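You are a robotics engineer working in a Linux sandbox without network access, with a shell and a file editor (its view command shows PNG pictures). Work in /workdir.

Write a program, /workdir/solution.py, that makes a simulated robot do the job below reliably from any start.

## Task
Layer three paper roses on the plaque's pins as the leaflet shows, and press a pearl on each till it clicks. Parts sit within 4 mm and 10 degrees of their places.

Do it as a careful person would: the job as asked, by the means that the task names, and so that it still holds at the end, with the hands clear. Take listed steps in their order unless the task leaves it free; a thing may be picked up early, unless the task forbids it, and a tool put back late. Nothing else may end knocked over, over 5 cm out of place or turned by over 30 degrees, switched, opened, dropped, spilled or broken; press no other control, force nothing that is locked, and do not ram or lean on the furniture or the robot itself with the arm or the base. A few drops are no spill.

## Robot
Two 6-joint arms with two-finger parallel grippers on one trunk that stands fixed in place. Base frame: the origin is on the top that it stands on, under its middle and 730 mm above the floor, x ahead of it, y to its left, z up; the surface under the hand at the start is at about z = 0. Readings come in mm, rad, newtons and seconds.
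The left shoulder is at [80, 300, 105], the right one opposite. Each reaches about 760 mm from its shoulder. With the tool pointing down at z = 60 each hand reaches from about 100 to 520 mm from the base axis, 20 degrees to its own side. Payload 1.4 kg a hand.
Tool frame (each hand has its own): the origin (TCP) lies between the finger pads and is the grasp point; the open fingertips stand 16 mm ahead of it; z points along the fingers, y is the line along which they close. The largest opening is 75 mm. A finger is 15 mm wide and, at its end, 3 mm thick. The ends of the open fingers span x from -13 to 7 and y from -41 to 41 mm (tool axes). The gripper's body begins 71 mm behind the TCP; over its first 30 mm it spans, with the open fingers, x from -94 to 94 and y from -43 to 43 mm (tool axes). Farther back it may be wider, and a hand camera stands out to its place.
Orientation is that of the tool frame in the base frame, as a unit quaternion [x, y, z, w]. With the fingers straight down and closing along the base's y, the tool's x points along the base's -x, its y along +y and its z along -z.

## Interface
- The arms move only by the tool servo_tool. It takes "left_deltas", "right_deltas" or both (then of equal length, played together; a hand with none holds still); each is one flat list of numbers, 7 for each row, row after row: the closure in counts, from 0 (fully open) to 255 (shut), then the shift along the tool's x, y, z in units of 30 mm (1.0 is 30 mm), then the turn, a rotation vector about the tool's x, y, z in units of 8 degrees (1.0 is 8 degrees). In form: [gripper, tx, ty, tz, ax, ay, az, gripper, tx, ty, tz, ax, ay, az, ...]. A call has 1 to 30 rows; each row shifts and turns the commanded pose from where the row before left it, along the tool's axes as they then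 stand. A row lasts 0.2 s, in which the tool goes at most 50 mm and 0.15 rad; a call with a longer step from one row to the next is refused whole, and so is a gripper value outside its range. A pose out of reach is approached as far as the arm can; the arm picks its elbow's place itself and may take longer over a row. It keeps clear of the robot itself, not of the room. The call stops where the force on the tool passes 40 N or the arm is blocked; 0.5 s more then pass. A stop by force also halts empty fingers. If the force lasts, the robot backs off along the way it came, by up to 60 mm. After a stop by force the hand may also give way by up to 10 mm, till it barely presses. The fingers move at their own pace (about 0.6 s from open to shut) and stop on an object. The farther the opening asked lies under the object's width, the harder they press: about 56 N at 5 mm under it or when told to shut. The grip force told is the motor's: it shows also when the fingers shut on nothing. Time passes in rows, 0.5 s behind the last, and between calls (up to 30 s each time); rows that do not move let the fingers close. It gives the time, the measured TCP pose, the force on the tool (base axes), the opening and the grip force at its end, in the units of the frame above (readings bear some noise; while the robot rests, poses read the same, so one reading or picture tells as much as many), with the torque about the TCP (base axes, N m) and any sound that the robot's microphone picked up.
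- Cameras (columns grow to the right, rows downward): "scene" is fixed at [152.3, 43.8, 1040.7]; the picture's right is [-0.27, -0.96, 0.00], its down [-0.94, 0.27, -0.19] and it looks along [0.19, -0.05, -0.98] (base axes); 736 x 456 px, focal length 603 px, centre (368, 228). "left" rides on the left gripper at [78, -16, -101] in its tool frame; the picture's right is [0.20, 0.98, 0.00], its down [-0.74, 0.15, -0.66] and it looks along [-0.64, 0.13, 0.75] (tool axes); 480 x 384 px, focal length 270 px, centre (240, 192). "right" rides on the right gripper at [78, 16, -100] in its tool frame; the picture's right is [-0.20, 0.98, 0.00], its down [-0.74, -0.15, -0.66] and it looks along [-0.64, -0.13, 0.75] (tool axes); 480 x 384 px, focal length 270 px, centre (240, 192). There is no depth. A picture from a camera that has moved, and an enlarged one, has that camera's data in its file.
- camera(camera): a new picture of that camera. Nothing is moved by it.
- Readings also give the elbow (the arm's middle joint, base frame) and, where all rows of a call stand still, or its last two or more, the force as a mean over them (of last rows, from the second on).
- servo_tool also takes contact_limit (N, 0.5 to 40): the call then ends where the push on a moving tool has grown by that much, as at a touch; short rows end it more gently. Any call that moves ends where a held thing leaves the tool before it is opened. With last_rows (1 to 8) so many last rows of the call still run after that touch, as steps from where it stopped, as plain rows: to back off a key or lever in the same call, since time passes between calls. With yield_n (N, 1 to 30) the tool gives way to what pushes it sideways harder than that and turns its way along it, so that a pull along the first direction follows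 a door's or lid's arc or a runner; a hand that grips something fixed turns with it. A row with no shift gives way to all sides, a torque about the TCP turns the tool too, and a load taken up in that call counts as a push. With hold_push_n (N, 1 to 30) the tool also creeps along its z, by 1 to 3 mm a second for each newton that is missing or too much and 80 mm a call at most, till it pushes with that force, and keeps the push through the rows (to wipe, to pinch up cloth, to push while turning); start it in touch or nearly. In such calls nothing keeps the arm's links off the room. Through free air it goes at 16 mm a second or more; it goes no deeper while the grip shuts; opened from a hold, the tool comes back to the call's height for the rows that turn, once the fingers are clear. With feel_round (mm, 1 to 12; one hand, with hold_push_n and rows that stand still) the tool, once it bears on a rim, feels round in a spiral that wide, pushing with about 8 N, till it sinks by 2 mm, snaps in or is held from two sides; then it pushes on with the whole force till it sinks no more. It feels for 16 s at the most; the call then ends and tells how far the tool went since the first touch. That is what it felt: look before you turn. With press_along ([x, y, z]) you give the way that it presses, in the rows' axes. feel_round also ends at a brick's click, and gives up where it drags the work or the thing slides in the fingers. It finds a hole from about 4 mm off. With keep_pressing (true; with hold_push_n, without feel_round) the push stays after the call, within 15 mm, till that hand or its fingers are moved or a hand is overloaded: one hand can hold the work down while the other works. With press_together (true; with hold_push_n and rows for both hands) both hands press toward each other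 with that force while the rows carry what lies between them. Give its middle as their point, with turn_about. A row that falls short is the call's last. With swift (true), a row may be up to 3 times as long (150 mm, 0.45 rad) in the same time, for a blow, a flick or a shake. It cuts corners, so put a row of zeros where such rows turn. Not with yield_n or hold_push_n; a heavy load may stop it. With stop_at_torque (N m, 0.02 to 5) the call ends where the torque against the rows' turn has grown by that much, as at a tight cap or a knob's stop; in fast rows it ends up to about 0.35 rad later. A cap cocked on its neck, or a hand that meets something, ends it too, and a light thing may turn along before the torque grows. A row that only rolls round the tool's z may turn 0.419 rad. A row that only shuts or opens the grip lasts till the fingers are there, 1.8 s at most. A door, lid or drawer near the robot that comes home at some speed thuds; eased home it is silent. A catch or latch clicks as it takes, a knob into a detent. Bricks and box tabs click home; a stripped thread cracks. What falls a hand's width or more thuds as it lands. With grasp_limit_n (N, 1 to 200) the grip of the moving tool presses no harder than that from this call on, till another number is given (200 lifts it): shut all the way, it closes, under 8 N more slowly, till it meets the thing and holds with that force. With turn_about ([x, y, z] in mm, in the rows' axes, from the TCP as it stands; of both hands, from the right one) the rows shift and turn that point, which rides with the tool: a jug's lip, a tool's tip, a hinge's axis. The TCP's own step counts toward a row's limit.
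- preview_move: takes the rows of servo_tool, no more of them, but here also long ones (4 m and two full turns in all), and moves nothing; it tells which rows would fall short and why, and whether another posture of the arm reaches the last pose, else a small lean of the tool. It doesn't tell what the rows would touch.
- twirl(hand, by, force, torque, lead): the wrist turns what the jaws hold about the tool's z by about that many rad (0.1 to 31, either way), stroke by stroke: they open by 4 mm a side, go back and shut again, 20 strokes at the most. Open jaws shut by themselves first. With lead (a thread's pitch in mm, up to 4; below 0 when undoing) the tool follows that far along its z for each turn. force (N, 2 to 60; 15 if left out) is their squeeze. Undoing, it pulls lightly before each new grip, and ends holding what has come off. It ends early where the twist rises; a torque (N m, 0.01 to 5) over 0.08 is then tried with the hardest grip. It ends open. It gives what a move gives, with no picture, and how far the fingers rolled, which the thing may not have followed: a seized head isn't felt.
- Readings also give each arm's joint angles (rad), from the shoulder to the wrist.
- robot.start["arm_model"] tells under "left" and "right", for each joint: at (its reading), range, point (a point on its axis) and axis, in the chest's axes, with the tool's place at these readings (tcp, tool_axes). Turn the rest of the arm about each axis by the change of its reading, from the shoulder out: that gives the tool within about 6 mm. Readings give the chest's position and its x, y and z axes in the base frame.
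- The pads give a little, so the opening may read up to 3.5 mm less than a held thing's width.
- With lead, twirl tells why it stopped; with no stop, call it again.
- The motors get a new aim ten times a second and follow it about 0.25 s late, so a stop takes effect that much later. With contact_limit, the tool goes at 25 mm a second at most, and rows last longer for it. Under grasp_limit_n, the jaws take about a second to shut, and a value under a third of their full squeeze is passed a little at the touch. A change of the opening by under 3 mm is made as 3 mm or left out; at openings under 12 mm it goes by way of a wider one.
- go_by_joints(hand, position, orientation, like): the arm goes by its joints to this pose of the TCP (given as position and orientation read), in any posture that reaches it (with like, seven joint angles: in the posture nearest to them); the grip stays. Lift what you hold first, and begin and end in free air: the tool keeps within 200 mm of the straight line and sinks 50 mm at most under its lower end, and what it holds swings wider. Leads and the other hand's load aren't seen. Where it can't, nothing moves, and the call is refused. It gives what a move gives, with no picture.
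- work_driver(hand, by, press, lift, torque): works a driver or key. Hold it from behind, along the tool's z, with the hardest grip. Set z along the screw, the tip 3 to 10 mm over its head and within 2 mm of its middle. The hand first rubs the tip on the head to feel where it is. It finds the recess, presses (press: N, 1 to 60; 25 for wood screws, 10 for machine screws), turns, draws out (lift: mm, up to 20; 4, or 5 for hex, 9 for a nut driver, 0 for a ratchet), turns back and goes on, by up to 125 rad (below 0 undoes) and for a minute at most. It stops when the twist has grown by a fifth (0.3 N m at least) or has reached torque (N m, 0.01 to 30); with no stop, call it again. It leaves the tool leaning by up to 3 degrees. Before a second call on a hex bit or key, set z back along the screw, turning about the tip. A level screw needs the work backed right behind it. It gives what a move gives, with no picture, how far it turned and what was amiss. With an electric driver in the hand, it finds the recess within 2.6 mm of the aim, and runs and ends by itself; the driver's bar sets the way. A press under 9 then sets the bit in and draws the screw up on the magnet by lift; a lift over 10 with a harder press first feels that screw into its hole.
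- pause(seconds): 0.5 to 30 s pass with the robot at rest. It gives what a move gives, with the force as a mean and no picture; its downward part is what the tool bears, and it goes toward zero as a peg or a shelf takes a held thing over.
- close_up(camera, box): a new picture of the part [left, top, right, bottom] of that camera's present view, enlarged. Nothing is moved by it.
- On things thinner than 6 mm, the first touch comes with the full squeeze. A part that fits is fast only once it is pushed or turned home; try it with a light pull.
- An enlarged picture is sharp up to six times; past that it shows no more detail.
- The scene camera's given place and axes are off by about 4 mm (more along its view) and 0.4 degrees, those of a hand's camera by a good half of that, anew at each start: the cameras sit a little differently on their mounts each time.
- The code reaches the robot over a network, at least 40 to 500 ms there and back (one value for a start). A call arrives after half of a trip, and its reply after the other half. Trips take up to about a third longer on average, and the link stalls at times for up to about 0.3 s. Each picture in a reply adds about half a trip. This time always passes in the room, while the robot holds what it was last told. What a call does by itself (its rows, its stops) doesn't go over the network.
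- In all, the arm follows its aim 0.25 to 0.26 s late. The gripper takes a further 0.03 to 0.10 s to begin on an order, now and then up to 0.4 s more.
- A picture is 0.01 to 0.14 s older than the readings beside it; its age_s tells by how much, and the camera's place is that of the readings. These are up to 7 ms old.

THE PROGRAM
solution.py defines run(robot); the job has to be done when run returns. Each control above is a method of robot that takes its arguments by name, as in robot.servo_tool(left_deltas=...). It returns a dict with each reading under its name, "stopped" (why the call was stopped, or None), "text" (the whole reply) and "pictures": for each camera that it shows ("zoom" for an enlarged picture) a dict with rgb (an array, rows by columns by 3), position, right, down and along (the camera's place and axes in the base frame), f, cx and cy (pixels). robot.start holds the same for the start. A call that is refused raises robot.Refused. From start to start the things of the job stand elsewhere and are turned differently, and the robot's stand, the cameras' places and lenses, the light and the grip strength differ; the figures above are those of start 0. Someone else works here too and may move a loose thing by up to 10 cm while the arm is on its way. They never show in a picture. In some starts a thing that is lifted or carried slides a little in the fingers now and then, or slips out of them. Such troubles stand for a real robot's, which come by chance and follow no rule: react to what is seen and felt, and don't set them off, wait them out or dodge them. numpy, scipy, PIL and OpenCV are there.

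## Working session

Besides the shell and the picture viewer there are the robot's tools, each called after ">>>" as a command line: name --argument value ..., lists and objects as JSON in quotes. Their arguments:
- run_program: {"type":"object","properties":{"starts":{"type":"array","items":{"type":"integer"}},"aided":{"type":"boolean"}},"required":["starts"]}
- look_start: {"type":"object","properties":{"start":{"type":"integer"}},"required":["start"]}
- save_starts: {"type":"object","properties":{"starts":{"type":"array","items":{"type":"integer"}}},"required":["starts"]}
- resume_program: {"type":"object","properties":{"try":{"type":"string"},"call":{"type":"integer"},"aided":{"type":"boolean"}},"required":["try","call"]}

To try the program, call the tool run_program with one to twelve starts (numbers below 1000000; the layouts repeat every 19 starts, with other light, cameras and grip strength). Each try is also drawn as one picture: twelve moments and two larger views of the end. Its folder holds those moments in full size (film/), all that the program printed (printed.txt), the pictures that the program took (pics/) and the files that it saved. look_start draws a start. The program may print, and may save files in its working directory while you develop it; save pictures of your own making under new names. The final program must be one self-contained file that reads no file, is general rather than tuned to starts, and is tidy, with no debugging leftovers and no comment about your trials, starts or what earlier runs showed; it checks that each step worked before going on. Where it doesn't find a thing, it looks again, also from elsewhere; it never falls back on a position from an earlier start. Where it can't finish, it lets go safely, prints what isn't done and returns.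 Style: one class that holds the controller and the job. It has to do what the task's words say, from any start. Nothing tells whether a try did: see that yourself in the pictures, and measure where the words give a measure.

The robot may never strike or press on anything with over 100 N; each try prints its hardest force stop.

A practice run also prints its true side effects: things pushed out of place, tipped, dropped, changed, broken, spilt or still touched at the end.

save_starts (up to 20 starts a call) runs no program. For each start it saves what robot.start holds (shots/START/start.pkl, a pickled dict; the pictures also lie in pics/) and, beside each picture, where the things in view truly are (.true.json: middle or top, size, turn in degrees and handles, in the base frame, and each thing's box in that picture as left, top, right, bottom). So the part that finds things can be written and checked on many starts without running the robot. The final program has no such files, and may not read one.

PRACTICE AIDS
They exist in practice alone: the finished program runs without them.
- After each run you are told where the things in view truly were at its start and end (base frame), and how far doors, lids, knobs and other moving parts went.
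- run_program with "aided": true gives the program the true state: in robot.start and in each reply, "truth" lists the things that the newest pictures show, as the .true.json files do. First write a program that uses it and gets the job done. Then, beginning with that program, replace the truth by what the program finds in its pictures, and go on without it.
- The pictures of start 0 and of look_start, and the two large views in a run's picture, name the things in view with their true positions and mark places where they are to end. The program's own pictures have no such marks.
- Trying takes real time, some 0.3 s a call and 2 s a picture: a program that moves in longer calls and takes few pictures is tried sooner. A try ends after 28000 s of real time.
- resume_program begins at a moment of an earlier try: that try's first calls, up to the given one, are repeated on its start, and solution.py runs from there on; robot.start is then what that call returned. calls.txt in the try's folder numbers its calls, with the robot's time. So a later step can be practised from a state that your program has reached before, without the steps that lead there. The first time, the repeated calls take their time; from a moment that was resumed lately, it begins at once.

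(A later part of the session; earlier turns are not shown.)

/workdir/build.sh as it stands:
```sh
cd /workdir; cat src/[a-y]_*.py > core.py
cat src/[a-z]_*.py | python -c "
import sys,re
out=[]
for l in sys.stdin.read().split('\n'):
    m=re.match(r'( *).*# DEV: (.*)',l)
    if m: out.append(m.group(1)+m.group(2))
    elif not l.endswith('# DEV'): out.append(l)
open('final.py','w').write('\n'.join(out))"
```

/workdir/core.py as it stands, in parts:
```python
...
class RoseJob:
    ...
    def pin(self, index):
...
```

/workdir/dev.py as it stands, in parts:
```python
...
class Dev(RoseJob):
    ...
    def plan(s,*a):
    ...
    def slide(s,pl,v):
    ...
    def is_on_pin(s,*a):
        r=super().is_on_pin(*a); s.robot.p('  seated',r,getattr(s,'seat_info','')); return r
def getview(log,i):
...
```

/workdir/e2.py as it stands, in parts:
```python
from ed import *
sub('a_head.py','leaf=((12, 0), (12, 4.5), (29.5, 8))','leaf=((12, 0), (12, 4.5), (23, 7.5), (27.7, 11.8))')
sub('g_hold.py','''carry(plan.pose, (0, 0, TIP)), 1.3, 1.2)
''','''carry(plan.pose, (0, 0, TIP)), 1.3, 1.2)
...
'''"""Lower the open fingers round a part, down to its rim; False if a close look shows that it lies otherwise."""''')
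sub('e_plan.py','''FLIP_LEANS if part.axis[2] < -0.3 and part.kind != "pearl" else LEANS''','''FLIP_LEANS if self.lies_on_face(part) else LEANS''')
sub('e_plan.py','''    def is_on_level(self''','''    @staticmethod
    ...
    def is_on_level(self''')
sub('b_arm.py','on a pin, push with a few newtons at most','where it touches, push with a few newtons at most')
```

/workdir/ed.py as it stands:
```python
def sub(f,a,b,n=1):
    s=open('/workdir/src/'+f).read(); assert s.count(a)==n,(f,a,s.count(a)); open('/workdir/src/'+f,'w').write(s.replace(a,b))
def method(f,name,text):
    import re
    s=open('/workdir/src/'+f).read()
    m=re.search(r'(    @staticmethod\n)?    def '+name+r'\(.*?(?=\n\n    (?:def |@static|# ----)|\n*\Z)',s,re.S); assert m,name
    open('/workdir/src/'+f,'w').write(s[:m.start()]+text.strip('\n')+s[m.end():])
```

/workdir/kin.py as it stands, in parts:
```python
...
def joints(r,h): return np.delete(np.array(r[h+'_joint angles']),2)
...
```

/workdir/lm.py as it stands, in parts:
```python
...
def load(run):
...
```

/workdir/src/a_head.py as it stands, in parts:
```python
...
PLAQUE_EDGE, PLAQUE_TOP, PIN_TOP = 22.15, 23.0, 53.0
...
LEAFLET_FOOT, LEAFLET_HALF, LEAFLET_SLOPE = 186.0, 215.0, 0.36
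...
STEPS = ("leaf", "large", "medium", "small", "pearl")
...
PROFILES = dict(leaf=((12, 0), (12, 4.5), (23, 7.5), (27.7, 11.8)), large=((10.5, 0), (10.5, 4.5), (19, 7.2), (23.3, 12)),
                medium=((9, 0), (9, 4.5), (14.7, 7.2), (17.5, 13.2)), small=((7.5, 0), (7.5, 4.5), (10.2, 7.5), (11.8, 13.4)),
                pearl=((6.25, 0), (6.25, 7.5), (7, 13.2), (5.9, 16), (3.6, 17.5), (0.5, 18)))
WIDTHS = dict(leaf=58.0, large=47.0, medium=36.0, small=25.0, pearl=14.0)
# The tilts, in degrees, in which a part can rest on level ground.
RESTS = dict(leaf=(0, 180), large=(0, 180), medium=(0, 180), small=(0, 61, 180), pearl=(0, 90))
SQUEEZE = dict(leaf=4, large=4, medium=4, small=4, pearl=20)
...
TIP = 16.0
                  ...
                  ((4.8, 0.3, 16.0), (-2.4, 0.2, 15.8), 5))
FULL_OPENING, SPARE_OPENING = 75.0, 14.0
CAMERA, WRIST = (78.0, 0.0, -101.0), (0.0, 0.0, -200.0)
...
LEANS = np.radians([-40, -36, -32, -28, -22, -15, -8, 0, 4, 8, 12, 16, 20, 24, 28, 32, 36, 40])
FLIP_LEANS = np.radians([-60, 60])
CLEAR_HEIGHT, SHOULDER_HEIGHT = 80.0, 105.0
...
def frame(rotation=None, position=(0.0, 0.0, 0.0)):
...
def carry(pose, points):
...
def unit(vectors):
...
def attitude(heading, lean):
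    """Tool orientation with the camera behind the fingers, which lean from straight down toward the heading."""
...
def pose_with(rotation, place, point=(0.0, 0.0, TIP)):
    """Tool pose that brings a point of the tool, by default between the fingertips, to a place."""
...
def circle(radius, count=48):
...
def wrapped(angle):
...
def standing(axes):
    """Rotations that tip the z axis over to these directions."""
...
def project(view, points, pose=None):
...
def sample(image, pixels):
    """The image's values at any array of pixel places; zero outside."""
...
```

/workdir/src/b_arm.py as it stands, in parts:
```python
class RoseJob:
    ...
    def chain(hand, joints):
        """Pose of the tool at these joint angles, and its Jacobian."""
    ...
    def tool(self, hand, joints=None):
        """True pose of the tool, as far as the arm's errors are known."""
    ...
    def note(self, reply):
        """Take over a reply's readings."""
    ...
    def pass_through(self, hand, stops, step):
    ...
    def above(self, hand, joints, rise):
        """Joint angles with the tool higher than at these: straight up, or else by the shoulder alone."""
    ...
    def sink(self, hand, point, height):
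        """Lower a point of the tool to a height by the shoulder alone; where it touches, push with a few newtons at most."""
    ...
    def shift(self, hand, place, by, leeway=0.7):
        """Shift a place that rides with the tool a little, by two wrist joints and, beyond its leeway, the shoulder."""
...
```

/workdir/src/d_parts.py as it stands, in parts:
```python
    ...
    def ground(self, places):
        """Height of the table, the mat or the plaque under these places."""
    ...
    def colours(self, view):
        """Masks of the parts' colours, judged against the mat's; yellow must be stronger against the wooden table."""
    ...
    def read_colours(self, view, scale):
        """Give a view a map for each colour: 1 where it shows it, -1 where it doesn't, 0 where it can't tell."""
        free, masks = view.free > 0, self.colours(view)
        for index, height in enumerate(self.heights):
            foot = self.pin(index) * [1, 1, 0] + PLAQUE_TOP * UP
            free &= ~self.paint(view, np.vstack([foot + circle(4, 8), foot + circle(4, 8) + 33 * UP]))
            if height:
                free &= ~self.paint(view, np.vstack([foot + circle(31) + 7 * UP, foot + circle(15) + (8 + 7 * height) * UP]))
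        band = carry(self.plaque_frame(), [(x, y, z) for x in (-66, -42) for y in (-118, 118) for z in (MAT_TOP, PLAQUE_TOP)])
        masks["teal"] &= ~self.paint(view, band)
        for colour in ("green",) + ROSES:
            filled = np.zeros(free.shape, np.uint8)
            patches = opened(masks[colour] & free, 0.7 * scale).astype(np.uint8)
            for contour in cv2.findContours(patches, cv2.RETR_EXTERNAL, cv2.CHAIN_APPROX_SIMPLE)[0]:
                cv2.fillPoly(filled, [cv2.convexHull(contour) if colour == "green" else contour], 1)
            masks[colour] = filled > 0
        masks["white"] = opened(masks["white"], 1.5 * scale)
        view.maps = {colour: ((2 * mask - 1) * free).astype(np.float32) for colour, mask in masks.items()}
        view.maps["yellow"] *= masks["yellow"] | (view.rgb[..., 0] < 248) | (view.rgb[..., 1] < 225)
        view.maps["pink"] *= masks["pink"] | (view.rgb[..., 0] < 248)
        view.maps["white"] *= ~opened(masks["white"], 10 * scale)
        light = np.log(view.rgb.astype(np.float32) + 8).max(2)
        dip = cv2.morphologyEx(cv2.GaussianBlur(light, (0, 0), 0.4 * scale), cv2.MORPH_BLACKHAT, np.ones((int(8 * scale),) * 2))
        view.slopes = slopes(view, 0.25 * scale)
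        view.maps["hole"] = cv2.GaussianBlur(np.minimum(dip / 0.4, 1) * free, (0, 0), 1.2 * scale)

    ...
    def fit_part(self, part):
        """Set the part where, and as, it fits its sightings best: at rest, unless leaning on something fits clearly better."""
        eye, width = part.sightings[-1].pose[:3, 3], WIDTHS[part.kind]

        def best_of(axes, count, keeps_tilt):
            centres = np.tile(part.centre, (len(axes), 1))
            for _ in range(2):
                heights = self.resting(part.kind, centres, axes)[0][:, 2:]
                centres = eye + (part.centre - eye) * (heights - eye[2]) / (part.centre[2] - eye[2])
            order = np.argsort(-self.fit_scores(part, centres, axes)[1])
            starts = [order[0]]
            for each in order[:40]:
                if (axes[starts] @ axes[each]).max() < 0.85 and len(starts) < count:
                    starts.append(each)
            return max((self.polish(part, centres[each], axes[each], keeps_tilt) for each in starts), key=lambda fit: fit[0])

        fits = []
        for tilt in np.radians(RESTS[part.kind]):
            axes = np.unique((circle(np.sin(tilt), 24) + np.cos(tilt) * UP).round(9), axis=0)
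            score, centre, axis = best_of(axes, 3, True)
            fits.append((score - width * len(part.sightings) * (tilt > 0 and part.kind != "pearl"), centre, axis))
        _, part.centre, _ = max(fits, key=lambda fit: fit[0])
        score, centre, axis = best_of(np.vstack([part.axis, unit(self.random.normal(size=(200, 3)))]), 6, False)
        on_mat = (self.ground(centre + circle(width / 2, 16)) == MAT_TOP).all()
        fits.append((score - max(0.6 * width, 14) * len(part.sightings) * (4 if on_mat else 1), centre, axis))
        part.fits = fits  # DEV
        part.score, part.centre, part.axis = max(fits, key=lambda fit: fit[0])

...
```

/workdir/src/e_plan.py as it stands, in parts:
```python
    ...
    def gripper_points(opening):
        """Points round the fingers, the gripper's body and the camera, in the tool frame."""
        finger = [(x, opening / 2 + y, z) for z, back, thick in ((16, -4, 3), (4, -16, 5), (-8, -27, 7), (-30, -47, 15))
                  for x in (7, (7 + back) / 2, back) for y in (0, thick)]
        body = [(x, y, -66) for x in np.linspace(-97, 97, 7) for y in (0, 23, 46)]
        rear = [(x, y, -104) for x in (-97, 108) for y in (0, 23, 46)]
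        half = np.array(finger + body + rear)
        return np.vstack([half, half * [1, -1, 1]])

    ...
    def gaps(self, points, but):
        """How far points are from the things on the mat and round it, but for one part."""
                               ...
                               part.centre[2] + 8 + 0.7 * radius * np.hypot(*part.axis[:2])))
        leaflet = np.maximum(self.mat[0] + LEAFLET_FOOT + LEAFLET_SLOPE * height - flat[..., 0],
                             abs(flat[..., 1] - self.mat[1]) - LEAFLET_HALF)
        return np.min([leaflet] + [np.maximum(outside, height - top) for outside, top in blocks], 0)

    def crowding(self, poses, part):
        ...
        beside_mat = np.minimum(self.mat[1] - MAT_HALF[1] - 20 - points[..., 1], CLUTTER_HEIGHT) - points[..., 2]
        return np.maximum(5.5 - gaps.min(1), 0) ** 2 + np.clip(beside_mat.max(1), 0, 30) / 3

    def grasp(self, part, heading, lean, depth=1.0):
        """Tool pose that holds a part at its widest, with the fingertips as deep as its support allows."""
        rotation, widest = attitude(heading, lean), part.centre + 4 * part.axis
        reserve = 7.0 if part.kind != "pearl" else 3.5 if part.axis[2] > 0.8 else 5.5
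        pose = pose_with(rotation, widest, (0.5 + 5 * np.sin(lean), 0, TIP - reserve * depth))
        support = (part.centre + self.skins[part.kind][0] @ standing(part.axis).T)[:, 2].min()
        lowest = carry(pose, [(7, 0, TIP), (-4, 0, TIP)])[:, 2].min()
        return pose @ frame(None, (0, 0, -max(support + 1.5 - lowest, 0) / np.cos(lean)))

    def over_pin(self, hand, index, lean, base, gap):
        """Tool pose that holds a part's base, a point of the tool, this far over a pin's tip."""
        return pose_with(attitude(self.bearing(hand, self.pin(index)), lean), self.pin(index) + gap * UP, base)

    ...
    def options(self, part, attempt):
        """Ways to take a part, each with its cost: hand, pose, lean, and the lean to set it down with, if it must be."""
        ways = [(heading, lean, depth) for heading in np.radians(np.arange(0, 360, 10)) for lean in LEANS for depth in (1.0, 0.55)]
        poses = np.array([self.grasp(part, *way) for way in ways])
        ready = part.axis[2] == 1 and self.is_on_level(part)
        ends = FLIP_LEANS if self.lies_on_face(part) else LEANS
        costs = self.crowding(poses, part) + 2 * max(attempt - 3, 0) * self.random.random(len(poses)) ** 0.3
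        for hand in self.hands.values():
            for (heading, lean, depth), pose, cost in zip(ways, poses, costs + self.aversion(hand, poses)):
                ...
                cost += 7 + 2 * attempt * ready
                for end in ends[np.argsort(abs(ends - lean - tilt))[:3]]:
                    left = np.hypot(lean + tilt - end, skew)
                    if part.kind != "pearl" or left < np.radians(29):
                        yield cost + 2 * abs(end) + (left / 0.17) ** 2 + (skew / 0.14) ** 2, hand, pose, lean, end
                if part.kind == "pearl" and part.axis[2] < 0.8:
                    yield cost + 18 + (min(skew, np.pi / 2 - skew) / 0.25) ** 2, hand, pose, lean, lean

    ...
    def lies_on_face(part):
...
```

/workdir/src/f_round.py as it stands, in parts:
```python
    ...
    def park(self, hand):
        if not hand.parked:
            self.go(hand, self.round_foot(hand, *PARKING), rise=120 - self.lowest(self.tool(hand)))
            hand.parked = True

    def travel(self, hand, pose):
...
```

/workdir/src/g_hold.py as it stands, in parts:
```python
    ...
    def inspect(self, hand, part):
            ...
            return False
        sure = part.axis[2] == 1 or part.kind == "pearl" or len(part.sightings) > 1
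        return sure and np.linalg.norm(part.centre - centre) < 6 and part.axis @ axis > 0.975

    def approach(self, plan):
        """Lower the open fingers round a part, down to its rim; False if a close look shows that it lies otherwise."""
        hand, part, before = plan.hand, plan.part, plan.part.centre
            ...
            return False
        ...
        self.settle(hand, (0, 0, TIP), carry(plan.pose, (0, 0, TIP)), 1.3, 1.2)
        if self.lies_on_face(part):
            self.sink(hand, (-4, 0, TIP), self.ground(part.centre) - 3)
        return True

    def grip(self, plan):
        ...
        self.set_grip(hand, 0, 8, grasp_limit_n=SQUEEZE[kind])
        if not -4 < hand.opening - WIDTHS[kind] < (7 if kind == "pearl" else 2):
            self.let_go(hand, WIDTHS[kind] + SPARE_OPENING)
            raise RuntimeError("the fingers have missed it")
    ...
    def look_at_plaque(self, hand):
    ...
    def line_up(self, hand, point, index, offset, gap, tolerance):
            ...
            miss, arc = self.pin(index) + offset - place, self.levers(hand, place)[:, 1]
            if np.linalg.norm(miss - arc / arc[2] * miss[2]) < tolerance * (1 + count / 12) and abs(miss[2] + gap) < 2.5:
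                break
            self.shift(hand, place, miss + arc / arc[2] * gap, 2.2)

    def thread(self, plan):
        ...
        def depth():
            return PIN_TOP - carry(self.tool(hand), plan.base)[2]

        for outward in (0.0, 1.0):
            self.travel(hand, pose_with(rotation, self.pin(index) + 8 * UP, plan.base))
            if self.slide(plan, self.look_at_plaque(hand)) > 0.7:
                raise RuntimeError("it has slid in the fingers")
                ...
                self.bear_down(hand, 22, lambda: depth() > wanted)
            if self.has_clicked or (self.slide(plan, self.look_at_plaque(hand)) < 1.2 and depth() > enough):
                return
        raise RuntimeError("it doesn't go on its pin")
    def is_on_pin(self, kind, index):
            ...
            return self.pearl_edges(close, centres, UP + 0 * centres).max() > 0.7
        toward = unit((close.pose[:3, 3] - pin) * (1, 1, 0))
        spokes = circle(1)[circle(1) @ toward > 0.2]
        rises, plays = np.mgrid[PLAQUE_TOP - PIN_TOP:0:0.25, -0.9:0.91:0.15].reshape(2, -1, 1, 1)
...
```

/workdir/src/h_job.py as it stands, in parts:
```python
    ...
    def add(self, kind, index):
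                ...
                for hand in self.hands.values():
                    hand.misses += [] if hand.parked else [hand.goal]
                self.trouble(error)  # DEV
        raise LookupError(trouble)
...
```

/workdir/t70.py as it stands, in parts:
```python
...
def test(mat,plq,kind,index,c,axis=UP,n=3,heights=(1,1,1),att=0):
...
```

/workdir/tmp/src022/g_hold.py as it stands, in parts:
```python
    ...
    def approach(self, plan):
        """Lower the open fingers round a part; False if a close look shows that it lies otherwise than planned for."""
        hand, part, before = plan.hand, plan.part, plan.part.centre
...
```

```bash
cd /workdir; python - <<'E'
from lm import *
log=load('024_start903')
for i in range(566,612):
    n,k,r=log[i]
    if n=='servo_tool': print(i,[a for a in k if 'deltas' in a],len(k.get('right_deltas',[]))//7,r['right_joint angles'],r['right_position'],r['right_contact_force'],[l for l in r['text'].split('\n') if 'allow' in l][:1])
E
sed -n 150,170p runs/024_start903/out.txt | cut -c1-220
```

```text
566 ['right_deltas'] 4 [1.276, 0.845, 0.0, 1.147, 1.077, 2.265, -1.662] [334.7, 120.3, 62.3] [-0.5, -3.1, -1.3] ["right joints allow a turn about the tool's z of: [3.84, -0.349]"]
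567 ['right_deltas'] 1 [1.274, 0.845, 0.0, 1.147, 1.077, 2.265, -1.662] [334.8, 120.3, 62.3] [-0.6, -2.8, 0.0] ["right joints allow a turn about the tool's z of: [3.84, -0.349]"]
570 ['right_deltas'] 5 [1.281, 0.843, 0.0, 1.147, 1.077, 2.265, -1.66] [331.9, 122.3, 62.6] [-1.0, -7.1, -0.8] ["right joints allow a turn about the tool's z of: [3.84, -0.349]"]
571 ['right_deltas'] 1 [1.281, 0.843, 0.0, 1.147, 1.077, 2.265, -1.66] [331.9, 122.3, 62.6] [-0.9, -6.6, -0.8] ["right joints allow a turn about the tool's z of: [3.84, -0.349]"]
574 ['right_deltas'] 5 [1.281, 0.843, 0.0, 1.147, 1.075, 2.265, -1.66] [332.2, 122.4, 62.7] [-1.0, -8.8, -1.9] ["right joints allow a turn about the tool's z of: [3.84, -0.349]"]
575 ['right_deltas'] 1 [1.281, 0.845, 0.0, 1.147, 1.075, 2.265, -1.66] [332.2, 122.5, 62.8] [-0.6, -8.6, -1.5] ["right joints allow a turn about the tool's z of: [3.84, -0.349]"]
578 ['right_deltas'] 5 [1.278, 0.845, 0.0, 1.145, 1.072, 2.265, -1.66] [333.9, 122.3, 63.0] [-1.4, -5.8, -1.1] ["right joints allow a turn about the tool's z of: [3.84, -0.349]"]
579 ['right_deltas'] 1 [1.278, 0.845, 0.0, 1.145, 1.072, 2.265, -1.66] [333.8, 122.4, 63.0] [-1.2, -6.1, -1.8] ["right joints allow a turn about the tool's z of: [3.84, -0.349]"]
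582 ['right_deltas'] 5 [1.278, 0.845, 0.0, 1.145, 1.072, 2.265, -1.662] [334.1, 122.4, 63.1] [-0.1, -4.6, -0.9] ["right joints allow a turn about the tool's z of: [3.84, -0.349]"]
583 ['right_deltas'] 1 [1.278, 0.845, 0.0, 1.143, 1.072, 2.265, -1.662] [334.1, 122.5, 63.1] [-0.9, -5.1, -0.8] ["right joints allow a turn about the tool's z of: [3.84, -0.349]"]
586 ['right_deltas'] 5 [1.278, 0.845, 0.0, 1.143, 1.072, 2.265, -1.662] [334.4, 122.3, 63.3] [0.4, 0.3, -0.7] ["right joints allow a turn about the tool's z of: [3.84, -0.349]"]
587 ['right_deltas'] 1 [1.278, 0.845, 0.0, 1.143, 1.072, 2.265, -1.662] [334.4, 122.3, 63.3] [-1.0, -3.0, -1.0] ["right joints allow a turn about the tool's z of: [3.84, -0.349]"]
590 ['right_deltas'] 5 [1.276, 0.845, 0.0, 1.143, 1.072, 2.265, -1.662] [334.3, 122.2, 63.5] [-0.9, 1.2, 0.8] ["right joints allow a turn about the tool's z of: [3.84, -0.349]"]
591 ['right_deltas'] 1 [1.276, 0.845, 0.0, 1.143, 1.072, 2.265, -1.662] [334.3, 122.3, 63.4] [0.0, 0.9, 0.0] ["right joints allow a turn about the tool's z of: [3.84, -0.349]"]
594 ['right_deltas'] 5 [1.278, 0.843, 0.0, 1.147, 1.073, 2.265, -1.662] [333.8, 121.7, 62.9] [-0.4, -3.8, -1.4] ["right joints allow a turn about the tool's z of: [3.84, -0.349]"]
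595 ['right_deltas'] 1 [1.278, 0.843, 0.0, 1.147, 1.073, 2.265, -1.662] [333.7, 121.8, 62.9] [-0.9, -4.1, -0.7] ["right joints allow a turn about the tool's z of: [3.84, -0.349]"]
598 ['right_deltas'] 8 [1.281, 0.873, 0.0, 1.211, 0.983, 2.267, -1.66] [332.3, 121.7, 33.9] [-0.5, -4.1, -0.5] ["right joints allow a turn about the tool's z of: [3.84, -0.349]"]
599 ['right_deltas'] 4 [1.283, 0.876, 0.0, 1.211, 0.981, 2.276, -1.66] [332.2, 122.1, 34.1] [-1.0, -8.3, 0.9] ["right joints allow a turn about the tool's z of: [3.84, -0.349]"]
600 ['right_deltas'] 4 [1.285, 0.878, 0.0, 1.21, 0.984, 2.29, -1.662] [332.6, 122.2, 35.5] [-1.8, -11.5, 1.2] ["right joints allow a turn about the tool's z of: [3.84, -0.349]"]
601 ['right_deltas'] 4 [1.286, 0.883, 0.0, 1.203, 0.988, 2.304, -1.662] [333.2, 122.6, 37.2] [-1.1, -13.3, 1.1] ["right joints allow a turn about the tool's z of: [3.84, -0.349]"]
602 ['right_deltas'] 4 [1.288, 0.885, 0.0, 1.199, 0.99, 2.314, -1.662] [333.5, 122.9, 38.3] [-0.1, -8.2, 2.9] ["right joints allow a turn about the tool's z of: [3.84, -0.349]"]
603 ['right_deltas'] 2 [1.288, 0.887, 0.0, 1.199, 0.991, 2.314, -1.662] [333.5, 122.8, 38.0] [-1.7, -13.1, 3.1] ["right joints allow a turn about the tool's z of: [3.84, -0.349]"]
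604 ['right_deltas'] 2 [1.29, 0.887, 0.0, 1.199, 0.991, 2.314, -1.662] [333.2, 123.0, 37.8] [-2.2, -10.9, 4.6] ["right joints allow a turn about the tool's z of: [3.84, -0.349]"]
605 ['right_deltas'] 2 [1.288, 0.888, 0.0, 1.196, 0.993, 2.314, -1.662] [333.4, 123.2, 37.5] [-2.1, -14.2, 4.8] ["right joints allow a turn about the tool's z of: [3.84, -0.349]"]
606 ['right_deltas'] 2 [1.288, 0.888, 0.0, 1.196, 0.993, 2.314, -1.662] [333.5, 123.2, 37.5] [-1.8, -6.8, 7.2] ["right joints allow a turn about the tool's z of: [3.84, -0.349]"]
607 ['right_deltas'] 2 [1.29, 0.888, 0.0, 1.196, 0.993, 2.316, -1.662] [333.2, 123.4, 37.4] [-2.9, -13.6, 7.9] ["right joints allow a turn about the tool's z of: [3.84, -0.349]"]
608 ['right_deltas'] 2 [1.288, 0.887, 0.0, 1.196, 0.995, 2.314, -1.662] [333.9, 123.0, 38.6] [-0.6, -1.0, 2.4] ["right joints allow a turn about the tool's z of: [3.84, -0.349]"]
609 ['right_deltas'] 8 [1.29, 0.887, 0.0, 1.194, 0.993, 2.321, -1.662] [333.4, 123.5, 39.5] [-0.3, -5.1, 0.0] ["right joints allow a turn about the tool's z of: [3.84, -0.349]"]
610 ['right_deltas'] 2 [1.288, 0.887, 0.0, 1.194, 0.99, 2.321, -1.662] [334.4, 123.7, 39.4] [0.3, 0.4, 0.5] ["right joints allow a turn about the tool's z of: [3.84, -0.349]"]
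611 ['right_deltas'] 7 [1.29, 0.878, 0.0, 1.103, 1.108, 2.321, -1.663] [334.0, 125.3, 65.7] [1.5, 7.4, 1.8] ["right joints allow a turn about the tool's z of: [1.396, -0.349]"]
[569   865] plan medium pink [347.6 119.   16. ] tilt 180 az 0 n1 q[0.99 0.81 0.   0.  ] | right head 170 (bear 56 r 513) lean -40 end 60 crowd 0.0 0.4s
[573   869]   inspect False medium pink [347.5 119.1  16. ] tilt 180 az 180 n1 q[0.99 0.83 0.   0.  ]
[573   869] plan medium pink [347.5 119.1  16. ] tilt 180 az 180 n1 q[0.99 0.83 0.   0.  ] | right head 170 (bear 56 r 513) lean -40 end 60 crowd 0.0 0.4s
[577   872]   inspect False medium pink [347.5 118.9  16. ] tilt 180 az 180 n1 q[0.99 0.8  0.   0.  ]
[577   872] plan medium pink [347.5 118.9  16. ] tilt 180 az 180 n1 q[0.99 0.8  0.   0.  ] | right head 170 (bear 56 r 513) lean -40 end 60 crowd 0.0 0.4s
[581   876]   inspect False medium pink [347.5 119.   16. ] tilt 180 az 0 n1 q[1.   0.81 0.   0.  ]
[581   876] plan medium pink [347.5 119.   16. ] tilt 180 az 0 n1 q[1.   0.81 0.   0.  ] | right head 170 (bear 56 r 513) lean -40 end 60 crowd 0.0 0.4s
[585   879]   inspect False medium pink [347.6 118.9  16. ] tilt 180 az 0 n1 q[0.84 0.94 0.   0.  ]
[585   879] plan medium pink [347.6 118.9  16. ] tilt 180 az 0 n1 q[0.84 0.94 0.   0.  ] | right head 170 (bear 56 r 513) lean -40 end 60 crowd 0.0 0.4s
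[589   883]   inspect False medium pink [347.6 119.1  16. ] tilt 180 az -0 n1 q[0.99 0.79 0.   0.  ]
[589   883] plan medium pink [347.6 119.1  16. ] tilt 180 az -0 n1 q[0.99 0.79 0.   0.  ] | right head 170 (bear 56 r 513) lean -40 end 60 crowd 0.0 0.4s
[593   887]   inspect False medium pink [347.6 119.1  16. ] tilt 180 az -180 n1 q[0.92 0.87 0.   0.  ]
[593   887] plan medium pink [347.6 119.1  16. ] tilt 180 az -180 n1 q[0.92 0.87 0.   0.  ] | right head 170 (bear 56 r 513) lean -40 end 60 crowd 0.0 0.4s
[597   890]   inspect True medium pink [347.5 119.1  16. ] tilt 180 az 0 n2 q[0.89 0.9  0.   0.  ]
[608   905]   sunk 6 calls 14.42 r 511.3
[609   909]   grip opening 16.1 tipz 23.12 moved [-0.48  0.55  0.96]
[611   912] TROUBLE RuntimeError('the fingers have missed it') ['grip', 'grip']
[617   930]    found medium pink [350.8 119.5  16. ] tilt 180 az 0 n1 q[0.85 0.83 0.   0.  ] 
[617   930] plan medium pink [350.8 119.5  16. ] tilt 180 az 0 n1 q[0.85 0.83 0.   0.  ] | left head 90 (bear -30 r 338) lean -40 end 60 crowd 0.0 0.3s
[622   941]   inspect False medium pink [350.4 119.7  16. ] tilt 180 az 180 n1 q[0.98 0.96 0.   0.  ]
[622   941] plan medium pink [350.4 119.7  16. ] tilt 180 az 180 n1 q[0.98 0.96 0.   0.  ] | left head -150 (bear -30 r 337) lean -40 end 60 crowd 0.0 0.3s
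```

```bash
cd /workdir; cp -r src tmp/src025; cat > e1.py <<'E'
from ed import *
# ---- re-sync of the commanded pose
method('b_arm.py','regain','''
    def restate(self, hand):
        """Command the tool's pose outright, since rows drift from it where the arm falls short."""
        pose = self.chain(hand, hand.aim)[0]
        self.note(self.robot.go_by_joints(hand=hand.side, position=pose[:3, 3].tolist(), like=np.insert(hand.aim, 2, 0).tolist(),
                                          orientation=Rotation.from_matrix(pose[:3, :3]).as_quat().tolist()))
        hand.adrift = False

    def regain(self, hand):
        """After a move that was cut short, lift the tool and make its commanded pose known again."""
        for swing in (0.0, 0.15, 0.15, 0.3):
            hand.aim = hand.joints
            aside = hand.joints - np.eye(6)[0] * swing * np.sign(hand.joints[0])
            higher = self.above(hand, aside, max(CLEAR_HEIGHT + 10 - self.lowest(self.tool(hand)), 10))
            with suppress(RuntimeError):
                self.pass_through(hand, [aside, higher] if swing else [higher], 15)
                break
        self.restate(hand)
''')
sub('f_round.py','''rise=120 - self.lowest(self.tool(hand)))
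            hand.parked = True''','''rise=120 - self.lowest(self.tool(hand)))
            self.restate(hand)
            hand.parked = True''')
sub('g_hold.py','''            if np.linalg.norm(miss - arc / arc[2] * miss[2]) < tolerance * (1 + count / 12) and abs(miss[2] + gap) < 2.5:
                break
            self.shift(hand, place, miss + arc / arc[2] * gap, 2.2)
''','''            aside = np.linalg.norm(miss - arc / arc[2] * miss[2])
            if aside < tolerance * (1 + count / 12) and abs(miss[2] + gap) < 2.5:
                return
            self.shift(hand, place, miss + arc / arc[2] * gap, 2.2)
        if aside > 2.0:
            hand.adrift = True
            raise RuntimeError("the hand doesn't come over the pin")
''')
# ---- threading and seating checks
sub('g_hold.py','''            if self.has_clicked or (self.slide(plan, self.look_at_plaque(hand)) < 1.2 and depth() > enough):
''','''            if self.has_clicked or (self.slide(plan, self.look_at_plaque(hand)) < 1.2 and depth() > enough and aside() < 2.0):
''')
sub('g_hold.py','''            return PIN_TOP - carry(self.tool(hand), plan.base)[2]
''','''            return PIN_TOP - carry(self.tool(hand), plan.base)[2]

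        def aside():
            return np.hypot(*(carry(self.tool(hand), plan.base) - self.pin(index))[:2])
''')
sub('g_hold.py','''        toward = unit((close.pose[:3, 3] - pin) * (1, 1, 0))
''','''        ring = project(close, np.r_[pin[:2], hub] + circle(10))
        if kind == "leaf": self.seat_ring = sample(self.colours(close)["green"].astype(np.float32), ring).mean()  # DEV
        if kind == "leaf" and sample(self.colours(close)["green"].astype(np.float32), ring).mean() < 0.4:
            return False
        toward = unit((close.pose[:3, 3] - pin) * (1, 1, 0))
''')
# ---- pearl on its dome
sub('a_head.py','pearl=(0, 90))','pearl=(0, 90, 180))')
sub('d_parts.py','''            fits.append((score - width * len(part.sightings) * (tilt > 0 and part.kind != "pearl"), centre, axis))
''','''            is_usual = tilt == 0 or (part.kind == "pearl" and tilt < 2)
            fits.append((score - width * len(part.sightings) * (not is_usual), centre, axis))
''')
sub('d_parts.py','''masks["pink"] | (view.rgb[..., 0] < 248)''','''masks["pink"] | (view.rgb[..., 0] < 235)''')
sub('e_plan.py','''                for end in ends[np.argsort(abs(ends - lean - tilt))[:3]]:
                    left = np.hypot(lean + tilt - end, skew)
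                    if part.kind != "pearl" or left < np.radians(29):
                        yield cost + 2 * abs(end) + (left / 0.17) ** 2 + (skew / 0.14) ** 2, hand, pose, lean, end
                if part.kind == "pearl" and part.axis[2] < 0.8:
''','''                for left, end in sorted(zip(np.hypot(abs(wrapped(lean + tilt - ends)) - wanted, skew), ends))[:3]:
                    if part.kind != "pearl" or left < np.radians(29) + wanted / 4:
                        yield cost + 2 * abs(end) + (left / 0.17) ** 2 + (skew / 0.14) ** 2, hand, pose, lean, end
                if part.kind == "pearl" and part.axis[2] < 0.8 and not wanted:
''')
sub('e_plan.py','''        ends = FLIP_LEANS if self.lies_on_face(part) else LEANS
''','''        ends = FLIP_LEANS if self.lies_on_face(part) else LEANS
        wanted = np.pi / 2 * (part.kind == "pearl" and part.axis[2] < -0.5)
''')
sub('e_plan.py','''        """Ways to take a part, each with its cost: hand, pose, lean, and the lean to set it down with, if it must be."""
''','''        """Ways to take a part, each with its cost: hand, pose, lean, and the lean to set it down with, if it must be.

        A part that isn't upright is set down tilted as little as can be; a pearl on its dome is first laid on its side.
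        """
''')
# ---- gripper model
sub('e_plan.py','''        finger = [(x, opening / 2 + y, z) for z, back, thick in ((16, -4, 3), (4, -16, 5), (-8, -27, 7), (-30, -47, 15))
                  for x in (7, (7 + back) / 2, back) for y in (0, thick)]
''','''        finger = [(x, opening / 2 + y, z) for z, back, thick in FINGER_SECTIONS for x in (7, (7 + back) / 2, back) for y in (0, thick)]
''')
sub('a_head.py','''FULL_OPENING, SPARE_OPENING''','''# Cuts through a finger: how far ahead, its rear edge, its thickness.
FINGER_SECTIONS = ((16, -8, 3), (4, -17, 5), (-8, -27, 7), (-19, -37, 11), (-30, -47, 15), (-46, -61, 20), (-62, -75, 25))
FULL_OPENING, SPARE_OPENING''')
sub('e_plan.py','''        leaflet = np.maximum(self.mat[0] + LEAFLET_FOOT + LEAFLET_SLOPE * height - flat[..., 0],
                             abs(flat[..., 1] - self.mat[1]) - LEAFLET_HALF)
        return np.min([leaflet] + [np.maximum(outside, height - top) for outside, top in blocks], 0)
''','''        return np.min([self.leaflet_gaps(points)] + [np.maximum(outside, height - top) for outside, top in blocks], 0)

    def leaflet_gaps(self, points):
        return np.maximum(self.mat[0] + LEAFLET_FOOT + LEAFLET_SLOPE * points[..., 2] - points[..., 0],
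                          abs(points[..., 1] - self.mat[1]) - LEAFLET_HALF)
''')
sub('e_plan.py','''        return np.maximum(5.5 - gaps.min(1), 0) ** 2 + np.clip(beside_mat.max(1), 0, 30) / 3
''','''        wrist_room = self.leaflet_gaps(poses[:, :3, 3] - 165 * poses[:, :3, 2])
        return np.maximum(5.5 - gaps.min(1), 0) ** 2 + np.clip(beside_mat.max(1), 0, 30) / 3 + (np.maximum(85 - wrist_room, 0) / 5) ** 2
''')
# ---- hub grip
method('e_plan.py','grasp','''
    def grasp(self, part, heading, lean, depth=1.0):
        """Tool pose that holds a part at its widest, as deep as its support allows; a layer on its face, by its hub."""
        rotation, widest = attitude(heading, lean), part.centre + 4 * part.axis
        if self.lies_on_face(part):
            return pose_with(rotation, part.centre - 1.5 * part.axis, (7 * np.sign(lean), 0, TIP + 0.7))
        reserve = 7.0 if part.kind != "pearl" else 3.5 if part.axis[2] > 0.8 else 5.5
        pose = pose_with(rotation, widest, (0.5 + 5 * np.sin(lean), 0, TIP - reserve * depth))
        support = (part.centre + self.skins[part.kind][0] @ standing(part.axis).T)[:, 2].min()
        lowest = carry(pose, [(7, 0, TIP), (-8, 0, TIP)])[:, 2].min()
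        return pose @ frame(None, (0, 0, -max(support + 1.5 - lowest, 0) / np.cos(lean)))
''')
sub('f_round.py','''        if self.lies_on_face(part):
            self.sink(hand, (-4, 0, TIP), self.ground(part.centre) - 3)
''','')
sub('f_round.py','''        if not -4 < hand.opening - WIDTHS[kind] < (7 if kind == "pearl" else 2):
''','''        narrowest = 2 * PROFILES[kind][0][0] if self.lies_on_face(plan.part) else WIDTHS[kind]
        if not narrowest - 4 < hand.opening < WIDTHS[kind] + (7 if kind == "pearl" else 2):
''')
sub('f_round.py','''        sure = part.axis[2] == 1 or''','''        sure = abs(part.axis[2]) == 1 or''')
sub('f_round.py','''"""Lower the open fingers round a part, down to its rim; False if''','''"""Lower the open fingers round a part; False if''')
E
python e1.py && sed -i "s/s.robot.p('  seated',r,getattr(s,'seat_info',''))/s.robot.p('  seated',r,getattr(s,'seat_info',''),getattr(s,'seat_ring','') if a[0]=='leaf' else '')/" dev.py && sh build.sh && cat t70.py
```

```text
Traceback (most recent call last):
  File "/workdir/e1.py", line 115, in <module>
    sub('f_round.py','''        if self.lies_on_face(part):
    ~~~^^^^^^^^^^^^^^^^^^^^^^^^^^^^^^^^^^^^^^^^^^^^^^^^^^^^
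  File "/workdir/ed.py", line 2, in sub
    s=open('/workdir/src/'+f).read(); assert s.count(a)==n,(f,a,s.count(a)); open('/workdir/src/'+f,'w').write(s.replace(a,b))
                                             ^^^^^^^^^^^^^
AssertionError: ('f_round.py', '        if self.lies_on_face(part):\n            self.sink(hand, (-4, 0, TIP), self.ground(part.centre) - 3)\n', 0)
```

```bash
cd /workdir; grep -n "taking and setting down\|def approach\|def grip\b" src/*.py; cat > e2.py <<'E'
from ed import *
sub('g_hold.py','''        if self.lies_on_face(part):
            self.sink(hand, (-4, 0, TIP), self.ground(part.centre) - 3)
''','')
sub('g_hold.py','''        if not -4 < hand.opening - WIDTHS[kind] < (7 if kind == "pearl" else 2):
''','''        narrowest = 2 * PROFILES[kind][0][0] if self.lies_on_face(plan.part) else WIDTHS[kind]
        if not narrowest - 4 < hand.opening < WIDTHS[kind] + (7 if kind == "pearl" else 2):
''')
sub('g_hold.py','''        sure = part.axis[2] == 1 or''','''        sure = abs(part.axis[2]) == 1 or''')
sub('g_hold.py','''"""Lower the open fingers round a part, down to its rim; False if''','''"""Lower the open fingers round a part; False if''')
E
python e2.py && sed -i "s/s.robot.p('  seated',r,getattr(s,'seat_info',''))/s.robot.p('  seated',r,getattr(s,'seat_info',''),getattr(s,'seat_ring','') if a[0]=='leaf' else '')/" dev.py && sh build.sh && cat t70.py
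```

```text
src/g_hold.py:2:    # ---------------------------------------------------------------- taking and setting down
src/g_hold.py:32:    def approach(self, plan):
src/g_hold.py:46:    def grip(self, plan):
from rp import *
log=load('019_start13')
class Rb: start=log[0][2]
J=RoseJob(Rb); H=J.hands['left']
def test(mat,plq,kind,index,c,axis=UP,n=3,heights=(1,1,1),att=0):
    J.mat=np.array(mat,float); J.plaque=np.array([*plq,0.]); J.heights=list(heights)
    for h in J.hands.values(): h.misses=[]
    p=Record(kind=kind,colour='pink',centre=np.array(c,float),axis=np.array(axis,float),sightings=[]); J.parts=[p]
    for k in range(n):
        try:
            t=time.time(); pl=J.plan(p,index,att); s=''
            if pl.end is not None: cs,po=J.plan_put(pl,pl.end); s=f'put {cs:.1f} {po[:3,3].round()}'
            print(kind,index,c,pdesc(J,pl),s,f'{time.time()-t:.1f}s'); pl.hand.misses.append(pl.pose)
        except RuntimeError as e: print(c,e); break
if __name__=='__main__':
  test((390,10),(340,10),'medium',2,(325,270,16),n=1); test((390,10),(340,10),'medium',2,(264,196,16),n=1)
  test((390,10),(340,10),'small',2,(325,270,16),n=1); test((390,10),(340,10),'small',2,(525,300,16),n=1); test((390,10),(340,10),'small',0,(525,-300,16),n=1)
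  test((270,110),(220,110),'pearl',1,(319,-50,15.9),(.69,-.72,0),n=3)
  for c in ([149.7,-218.2,7],[150,-180,7],[170,-300,7],[150,0,7],[150,-120,7]): test((390,-110),(340,-110),'large',0,c,n=2)
```

```bash
cd /workdir; cat > e3.py <<'E'
from ed import *
sub('g_hold.py','''        if aside > 2.0:
            hand.adrift = True
''','''        if aside > 2.0:
''')
sub('h_job.py','''                    hand.misses += [] if hand.parked else [hand.goal]
''','''                    if not hand.parked:
                        hand.misses, hand.adrift = hand.misses + [hand.goal], True
''')
sub('f_round.py','''            self.restate(hand)
''','''            with suppress(self.robot.Refused):
                self.restate(hand)
''')
E
python e3.py; sh build.sh; cat > t84.py <<'E'
from t70 import *
for kind in STEPS[:4]:
  for c in ((300,200,16),(450,-200,16),(250,-100,16),(500,200,16)): test((380,0),(340,0),kind,0,c,(0,0,-1),n=1)
for c in ((300,200,20),(450,-200,20),(250,-100,20),(500,200,20),(470,0,20)): test((380,0),(340,0),'pearl',0,c,(0,0,-1),n=2)
for ax in ((1,0,0),(-1,0,0),(0,1,0),(.7,-.7,0)):
  for c in ((300,200,15.9),(450,-200,15.9)): test((380,0),(340,0),'pearl',0,c,ax,n=2)
E
python t70.py; python t84.py
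```

```text
medium 2 (325, 270, 16) left head -10 (bear -6 r 267) lean 12 end None crowd 0.0  1.0s
medium 2 (264, 196, 16) left head -30 (bear -27 r 229) lean 12 end None crowd 0.0  1.0s
small 2 (325, 270, 16) left head -10 (bear -6 r 267) lean 12 end 12 crowd 0.0 put 8.6 [ 265. -130.   29.] 6.5s
small 2 (525, 300, 16) left head -0 (bear 0 r 465) lean 12 end 12 crowd 0.0 put 8.6 [ 265. -130.   29.] 6.2s
small 0 (525, -300, 16) right head -0 (bear 0 r 465) lean 12 end 12 crowd 0.0 put 10.9 [ 265. -155.   29.] 6.6s
pearl 1 (319, -50, 15.9) right head -50 (bear 44 r 360) lean -40 end 40 crowd 0.0 put 1.6 [166. -64.  29.] 0.5s
pearl 1 (319, -50, 15.9) right head 130 (bear 44 r 360) lean 40 end -40 crowd 0.0 put 3.5 [179. -58.  28.] 0.5s
pearl 1 (319, -50, 15.9) right head -40 (bear 44 r 360) lean -40 end 40 crowd 0.0 put 1.6 [166. -64.  29.] 0.7s
large 0 [149.7, -218.2, 7] right head 70 (bear 42 r 121) lean -28 end -22 crowd 0.0 put 1.9 [ 341. -300.   30.] 2.7s
large 0 [149.7, -218.2, 7] right head 20 (bear 42 r 121) lean -32 end -28 crowd 0.0 put 2.1 [ 317. -300.   30.] 2.6s
large 0 [150, -180, 7] right head 100 (bear 53 r 150) lean 0 end None crowd 0.0  0.2s
large 0 [150, -180, 7] left head -70 (bear -79 r 488) lean 16 end None crowd 0.0  0.3s
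large 0 [170, -300, 7] right head -0 (bear 0 r 110) lean -36 end -32 crowd 0.0 put 2.4 [ 342. -302.   30.] 2.2s
large 0 [170, -300, 7] right head 10 (bear 0 r 110) lean -36 end -32 crowd 0.0 put 2.4 [ 342. -302.   30.] 3.9s
large 0 [150, 0, 7] right head 70 (bear 73 r 313) lean 0 end None crowd 0.0  0.2s
large 0 [150, 0, 7] right head 120 (bear 73 r 313) lean 0 end None crowd 0.0  0.2s
large 0 [150, -120, 7] right head 60 (bear 63 r 201) lean 0 end None crowd 0.0  0.2s
large 0 [150, -120, 7] right head 110 (bear 63 r 201) lean 0 end None crowd 0.0  0.2s
leaf 0 (300, 200, 16) left head 30 (bear -23 r 260) lean -40 end 60 crowd 0.0 put 0.9 [312. 193.  62.] 1.6s
leaf 0 (450, -200, 16) right head -70 (bear 14 r 403) lean -40 end 60 crowd 0.0 put 13.5 [ 248. -208.   62.] 3.2s
leaf 0 (250, -100, 16) left head -160 (bear -65 r 443) lean -40 end 60 crowd 0.0 put 0.9 [312. 193.  62.] 1.6s
leaf 0 (500, 200, 16) left head 80 (bear -13 r 451) lean -40 end 60 crowd 0.0 put 0.9 [312. 193.  62.] 1.0s
large 0 (300, 200, 16) left head 30 (bear -23 r 260) lean -40 end 60 crowd 0.0 put 0.8 [312. 193.  62.] 1.6s
large 0 (450, -200, 16) right head -70 (bear 14 r 403) lean -40 end 60 crowd 0.0 put 12.9 [ 250. -184.   62.] 3.3s
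large 0 (250, -100, 16) left head -160 (bear -65 r 443) lean -40 end 60 crowd 0.0 put 0.8 [312. 193.  62.] 1.6s
large 0 (500, 200, 16) left head 80 (bear -13 r 451) lean -40 end 60 crowd 0.0 put 0.8 [312. 193.  62.] 1.0s
medium 0 (300, 200, 16) left head 30 (bear -23 r 260) lean -40 end 60 crowd 0.0 put 0.8 [312. 193.  62.] 1.7s
medium 0 (450, -200, 16) right head -70 (bear 14 r 403) lean -40 end 60 crowd 0.0 put 10.0 [247. 117.  62.] 2.6s
medium 0 (250, -100, 16) left head -160 (bear -65 r 443) lean -40 end 60 crowd 0.0 put 0.8 [312. 193.  62.] 1.6s
medium 0 (500, 200, 16) left head 80 (bear -13 r 451) lean -40 end 60 crowd 0.0 put 0.8 [312. 193.  62.] 1.0s
small 0 (300, 200, 16) left head 30 (bear -23 r 260) lean -40 end 60 crowd 0.0 put 0.8 [312. 193.  62.] 1.8s
small 0 (450, -200, 16) right head -70 (bear 14 r 403) lean -40 end 60 crowd 0.0 put 7.7 [247. 117.  62.] 2.8s
small 0 (250, -100, 16) left head -160 (bear -65 r 443) lean -40 end 60 crowd 0.0 put 0.8 [312. 193.  62.] 1.8s
small 0 (500, 200, 16) left head 80 (bear -13 r 451) lean -40 end 60 crowd 0.0 put 0.8 [312. 193.  62.] 1.0s
pearl 0 (300, 200, 20) left head -20 (bear -23 r 260) lean 40 end -40 crowd 0.0 put 2.1 [261. 186.  28.] 1.4s
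pearl 0 (300, 200, 20) left head -70 (bear -23 r 260) lean 40 end -40 crowd 0.0 put 2.1 [261. 186.  28.] 1.6s
pearl 0 (450, -200, 20) right head -70 (bear 14 r 403) lean -40 end 40 crowd 0.0 put 5.9 [252. 129.  27.] 2.3s
pearl 0 (450, -200, 20) right head 100 (bear 14 r 403) lean -36 end 40 crowd 0.0 put 5.9 [252. 129.  27.] 2.6s
pearl 0 (250, -100, 20) left head -60 (bear -65 r 443) lean 40 end -40 crowd 0.0 put 2.1 [261. 186.  28.] 1.7s
pearl 0 (250, -100, 20) left head -10 (bear -65 r 443) lean 40 end -40 crowd 0.0 put 2.1 [261. 186.  28.] 1.9s
pearl 0 (500, 200, 20) left head -10 (bear -13 r 451) lean 40 end -40 crowd 0.0 put 2.1 [261. 186.  28.] 1.2s
pearl 0 (500, 200, 20) left head -60 (bear -13 r 451) lean 40 end -40 crowd 0.0 put 2.1 [261. 186.  28.] 1.3s
pearl 0 (470, 0, 20) left head -90 (bear -36 r 508) lean 40 end -40 crowd 0.0 put 2.1 [261. 186.  28.] 1.5s
pearl 0 (470, 0, 20) left head -30 (bear -36 r 508) lean 24 end -40 crowd 0.0 put 2.1 [261. 186.  28.] 3.1s
pearl 0 (300, 200, 15.9) left head -0 (bear -23 r 260) lean -28 end 40 crowd 0.0 put 0.8 [322. 188.  30.] 0.3s
pearl 0 (300, 200, 15.9) left head 10 (bear -23 r 260) lean -32 end 40 crowd 0.0 put 0.8 [321. 188.  30.] 0.4s
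pearl 0 (450, -200, 15.9) right head -0 (bear 14 r 403) lean 12 end 12 crowd 0.0 put 5.9 [256. 138.  28.] 2.5s
pearl 0 (450, -200, 15.9) right head 90 (bear 14 r 403) lean 8 end 8 crowd 0.0 put 8.7 [258. 138.  27.] 3.7s
pearl 0 (300, 200, 15.9) left head -0 (bear -23 r 260) lean 40 end -40 crowd 0.0 put 2.1 [265. 187.  28.] 1.0s
pearl 0 (300, 200, 15.9) right head 180 (bear 64 r 555) lean -40 end 40 crowd 0.0 put 5.9 [251. 126.  29.] 2.2s
pearl 0 (450, -200, 15.9) right head -0 (bear 14 r 403) lean 40 end -40 crowd 0.0 put 9.3 [248.  -8.  28.] 1.1s
pearl 0 (450, -200, 15.9) right head -0 (bear 14 r 403) lean 40 end -40 crowd 0.0 put 9.3 [248.  -8.  28.] 2.6s
pearl 0 (300, 200, 15.9) left head -90 (bear -23 r 260) lean 40 end -40 crowd 0.0 put 2.1 [265. 187.  28.] 1.0s
pearl 0 (300, 200, 15.9) left head 90 (bear -23 r 260) lean -40 end 40 crowd 0.0 put 0.8 [321. 189.  29.] 0.3s
pearl 0 (450, -200, 15.9) right head 90 (bear 14 r 403) lean -32 end 40 crowd 0.0 put 5.9 [251. 127.  30.] 1.1s
pearl 0 (450, -200, 15.9) right head -80 (bear 14 r 403) lean 36 end -40 crowd 0.3 put 9.3 [248.  -9.  28.] 1.3s
pearl 0 (300, 200, 15.9) left head -40 (bear -23 r 260) lean -22 end 40 crowd 0.0 put 0.8 [323. 188.  30.] 0.3s
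pearl 0 (300, 200, 15.9) left head 40 (bear -23 r 260) lean 0 end 0 crowd 0.0 put 1.9 [377. 182.  26.] 1.5s
pearl 0 (450, -200, 15.9) right head -50 (bear 14 r 403) lean -22 end 40 crowd 0.0 put 5.9 [252. 128.  30.] 0.6s
pearl 0 (450, -200, 15.9) right head 120 (bear 14 r 403) lean 28 end -40 crowd 0.0 put 9.3 [250.  -8.  29.] 2.9s
```

```bash
cd /workdir; cat > e4.py <<'E'
from ed import *
sub('e_plan.py','''        wanted = np.pi / 2 * (part.kind == "pearl" and part.axis[2] < -0.5)
''','''        wanted = np.radians(85) * (part.axis[2] < -0.3)
''')
sub('e_plan.py','''                for left, end in sorted(zip(np.hypot(abs(wrapped(lean + tilt - ends)) - wanted, skew), ends))[:3]:
''','''                tilts = np.maximum(abs(wrapped(lean + tilt - ends)) - wanted, 0)
                for left, end in sorted(zip(np.hypot(tilts, skew), ends))[:3]:
''')
sub('e_plan.py','''        A part that isn't upright is set down tilted as little as can be; a pearl on its dome is first laid on its side.
''','''        A part is set down tilted as little as can be; one that lies upside down, on its side.
''')
E
python e4.py; sh build.sh; python t84.py | head -26
```

```text
leaf 0 (300, 200, 16) left head 10 (bear -23 r 260) lean -32 end 60 crowd 0.0 put 0.9 [312. 193.  62.] 6.2s
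leaf 0 (450, -200, 16) right head 90 (bear 14 r 403) lean -32 end 60 crowd 0.0 put 13.5 [ 248. -208.   62.] 9.8s
leaf 0 (250, -100, 16) left head -160 (bear -65 r 443) lean -32 end 60 crowd 0.0 put 0.9 [312. 193.  62.] 8.7s
leaf 0 (500, 200, 16) left head 80 (bear -13 r 451) lean -32 end 60 crowd 0.0 put 0.9 [312. 193.  62.] 4.7s
large 0 (300, 200, 16) left head 10 (bear -23 r 260) lean -32 end 60 crowd 0.0 put 0.8 [312. 193.  62.] 6.5s
large 0 (450, -200, 16) right head 90 (bear 14 r 403) lean -32 end 60 crowd 0.0 put 12.9 [ 250. -184.   62.] 11.0s
large 0 (250, -100, 16) left head -160 (bear -65 r 443) lean -32 end 60 crowd 0.0 put 0.8 [312. 193.  62.] 8.6s
large 0 (500, 200, 16) left head 80 (bear -13 r 451) lean -32 end 60 crowd 0.0 put 0.8 [312. 193.  62.] 5.2s
medium 0 (300, 200, 16) left head 10 (bear -23 r 260) lean -32 end 60 crowd 0.0 put 0.8 [312. 193.  62.] 6.9s
medium 0 (450, -200, 16) right head 90 (bear 14 r 403) lean -32 end 60 crowd 0.0 put 10.0 [247. 117.  62.] 10.1s
medium 0 (250, -100, 16) left head -160 (bear -65 r 443) lean -32 end 60 crowd 0.0 put 0.8 [312. 193.  62.] 8.8s
medium 0 (500, 200, 16) left head 80 (bear -13 r 451) lean -32 end 60 crowd 0.0 put 0.8 [312. 193.  62.] 4.9s
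small 0 (300, 200, 16) left head 10 (bear -23 r 260) lean -32 end 60 crowd 0.0 put 0.8 [312. 193.  62.] 7.4s
small 0 (450, -200, 16) right head 90 (bear 14 r 403) lean -32 end 60 crowd 0.0 put 7.7 [247. 117.  62.] 9.9s
small 0 (250, -100, 16) left head -160 (bear -65 r 443) lean -32 end 60 crowd 0.0 put 0.8 [312. 193.  62.] 9.6s
small 0 (500, 200, 16) left head 80 (bear -13 r 451) lean -32 end 60 crowd 0.0 put 0.8 [312. 193.  62.] 5.0s
pearl 0 (300, 200, 20) left head -20 (bear -23 r 260) lean 40 end -40 crowd 0.0 put 2.1 [261. 186.  28.] 1.1s
pearl 0 (300, 200, 20) left head -70 (bear -23 r 260) lean 40 end -40 crowd 0.0 put 2.1 [261. 186.  28.] 1.1s
pearl 0 (450, -200, 20) right head -70 (bear 14 r 403) lean -40 end 40 crowd 0.0 put 5.9 [252. 129.  27.] 2.0s
pearl 0 (450, -200, 20) right head 100 (bear 14 r 403) lean -36 end 40 crowd 0.0 put 5.9 [252. 129.  27.] 2.3s
pearl 0 (250, -100, 20) left head -60 (bear -65 r 443) lean 40 end -40 crowd 0.0 put 2.1 [261. 186.  28.] 1.1s
pearl 0 (250, -100, 20) left head -10 (bear -65 r 443) lean 40 end -40 crowd 0.0 put 2.1 [261. 186.  28.] 1.3s
pearl 0 (500, 200, 20) left head -10 (bear -13 r 451) lean 40 end -40 crowd 0.0 put 2.1 [261. 186.  28.] 0.8s
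pearl 0 (500, 200, 20) left head -60 (bear -13 r 451) lean 40 end -40 crowd 0.0 put 2.1 [261. 186.  28.] 0.9s
pearl 0 (470, 0, 20) left head -90 (bear -36 r 508) lean 40 end -40 crowd 0.0 put 2.1 [261. 186.  28.] 0.9s
pearl 0 (470, 0, 20) left head 70 (bear -36 r 508) lean -40 end 40 crowd 0.0 put 5.6 [332. 191.  27.] 2.6s
```

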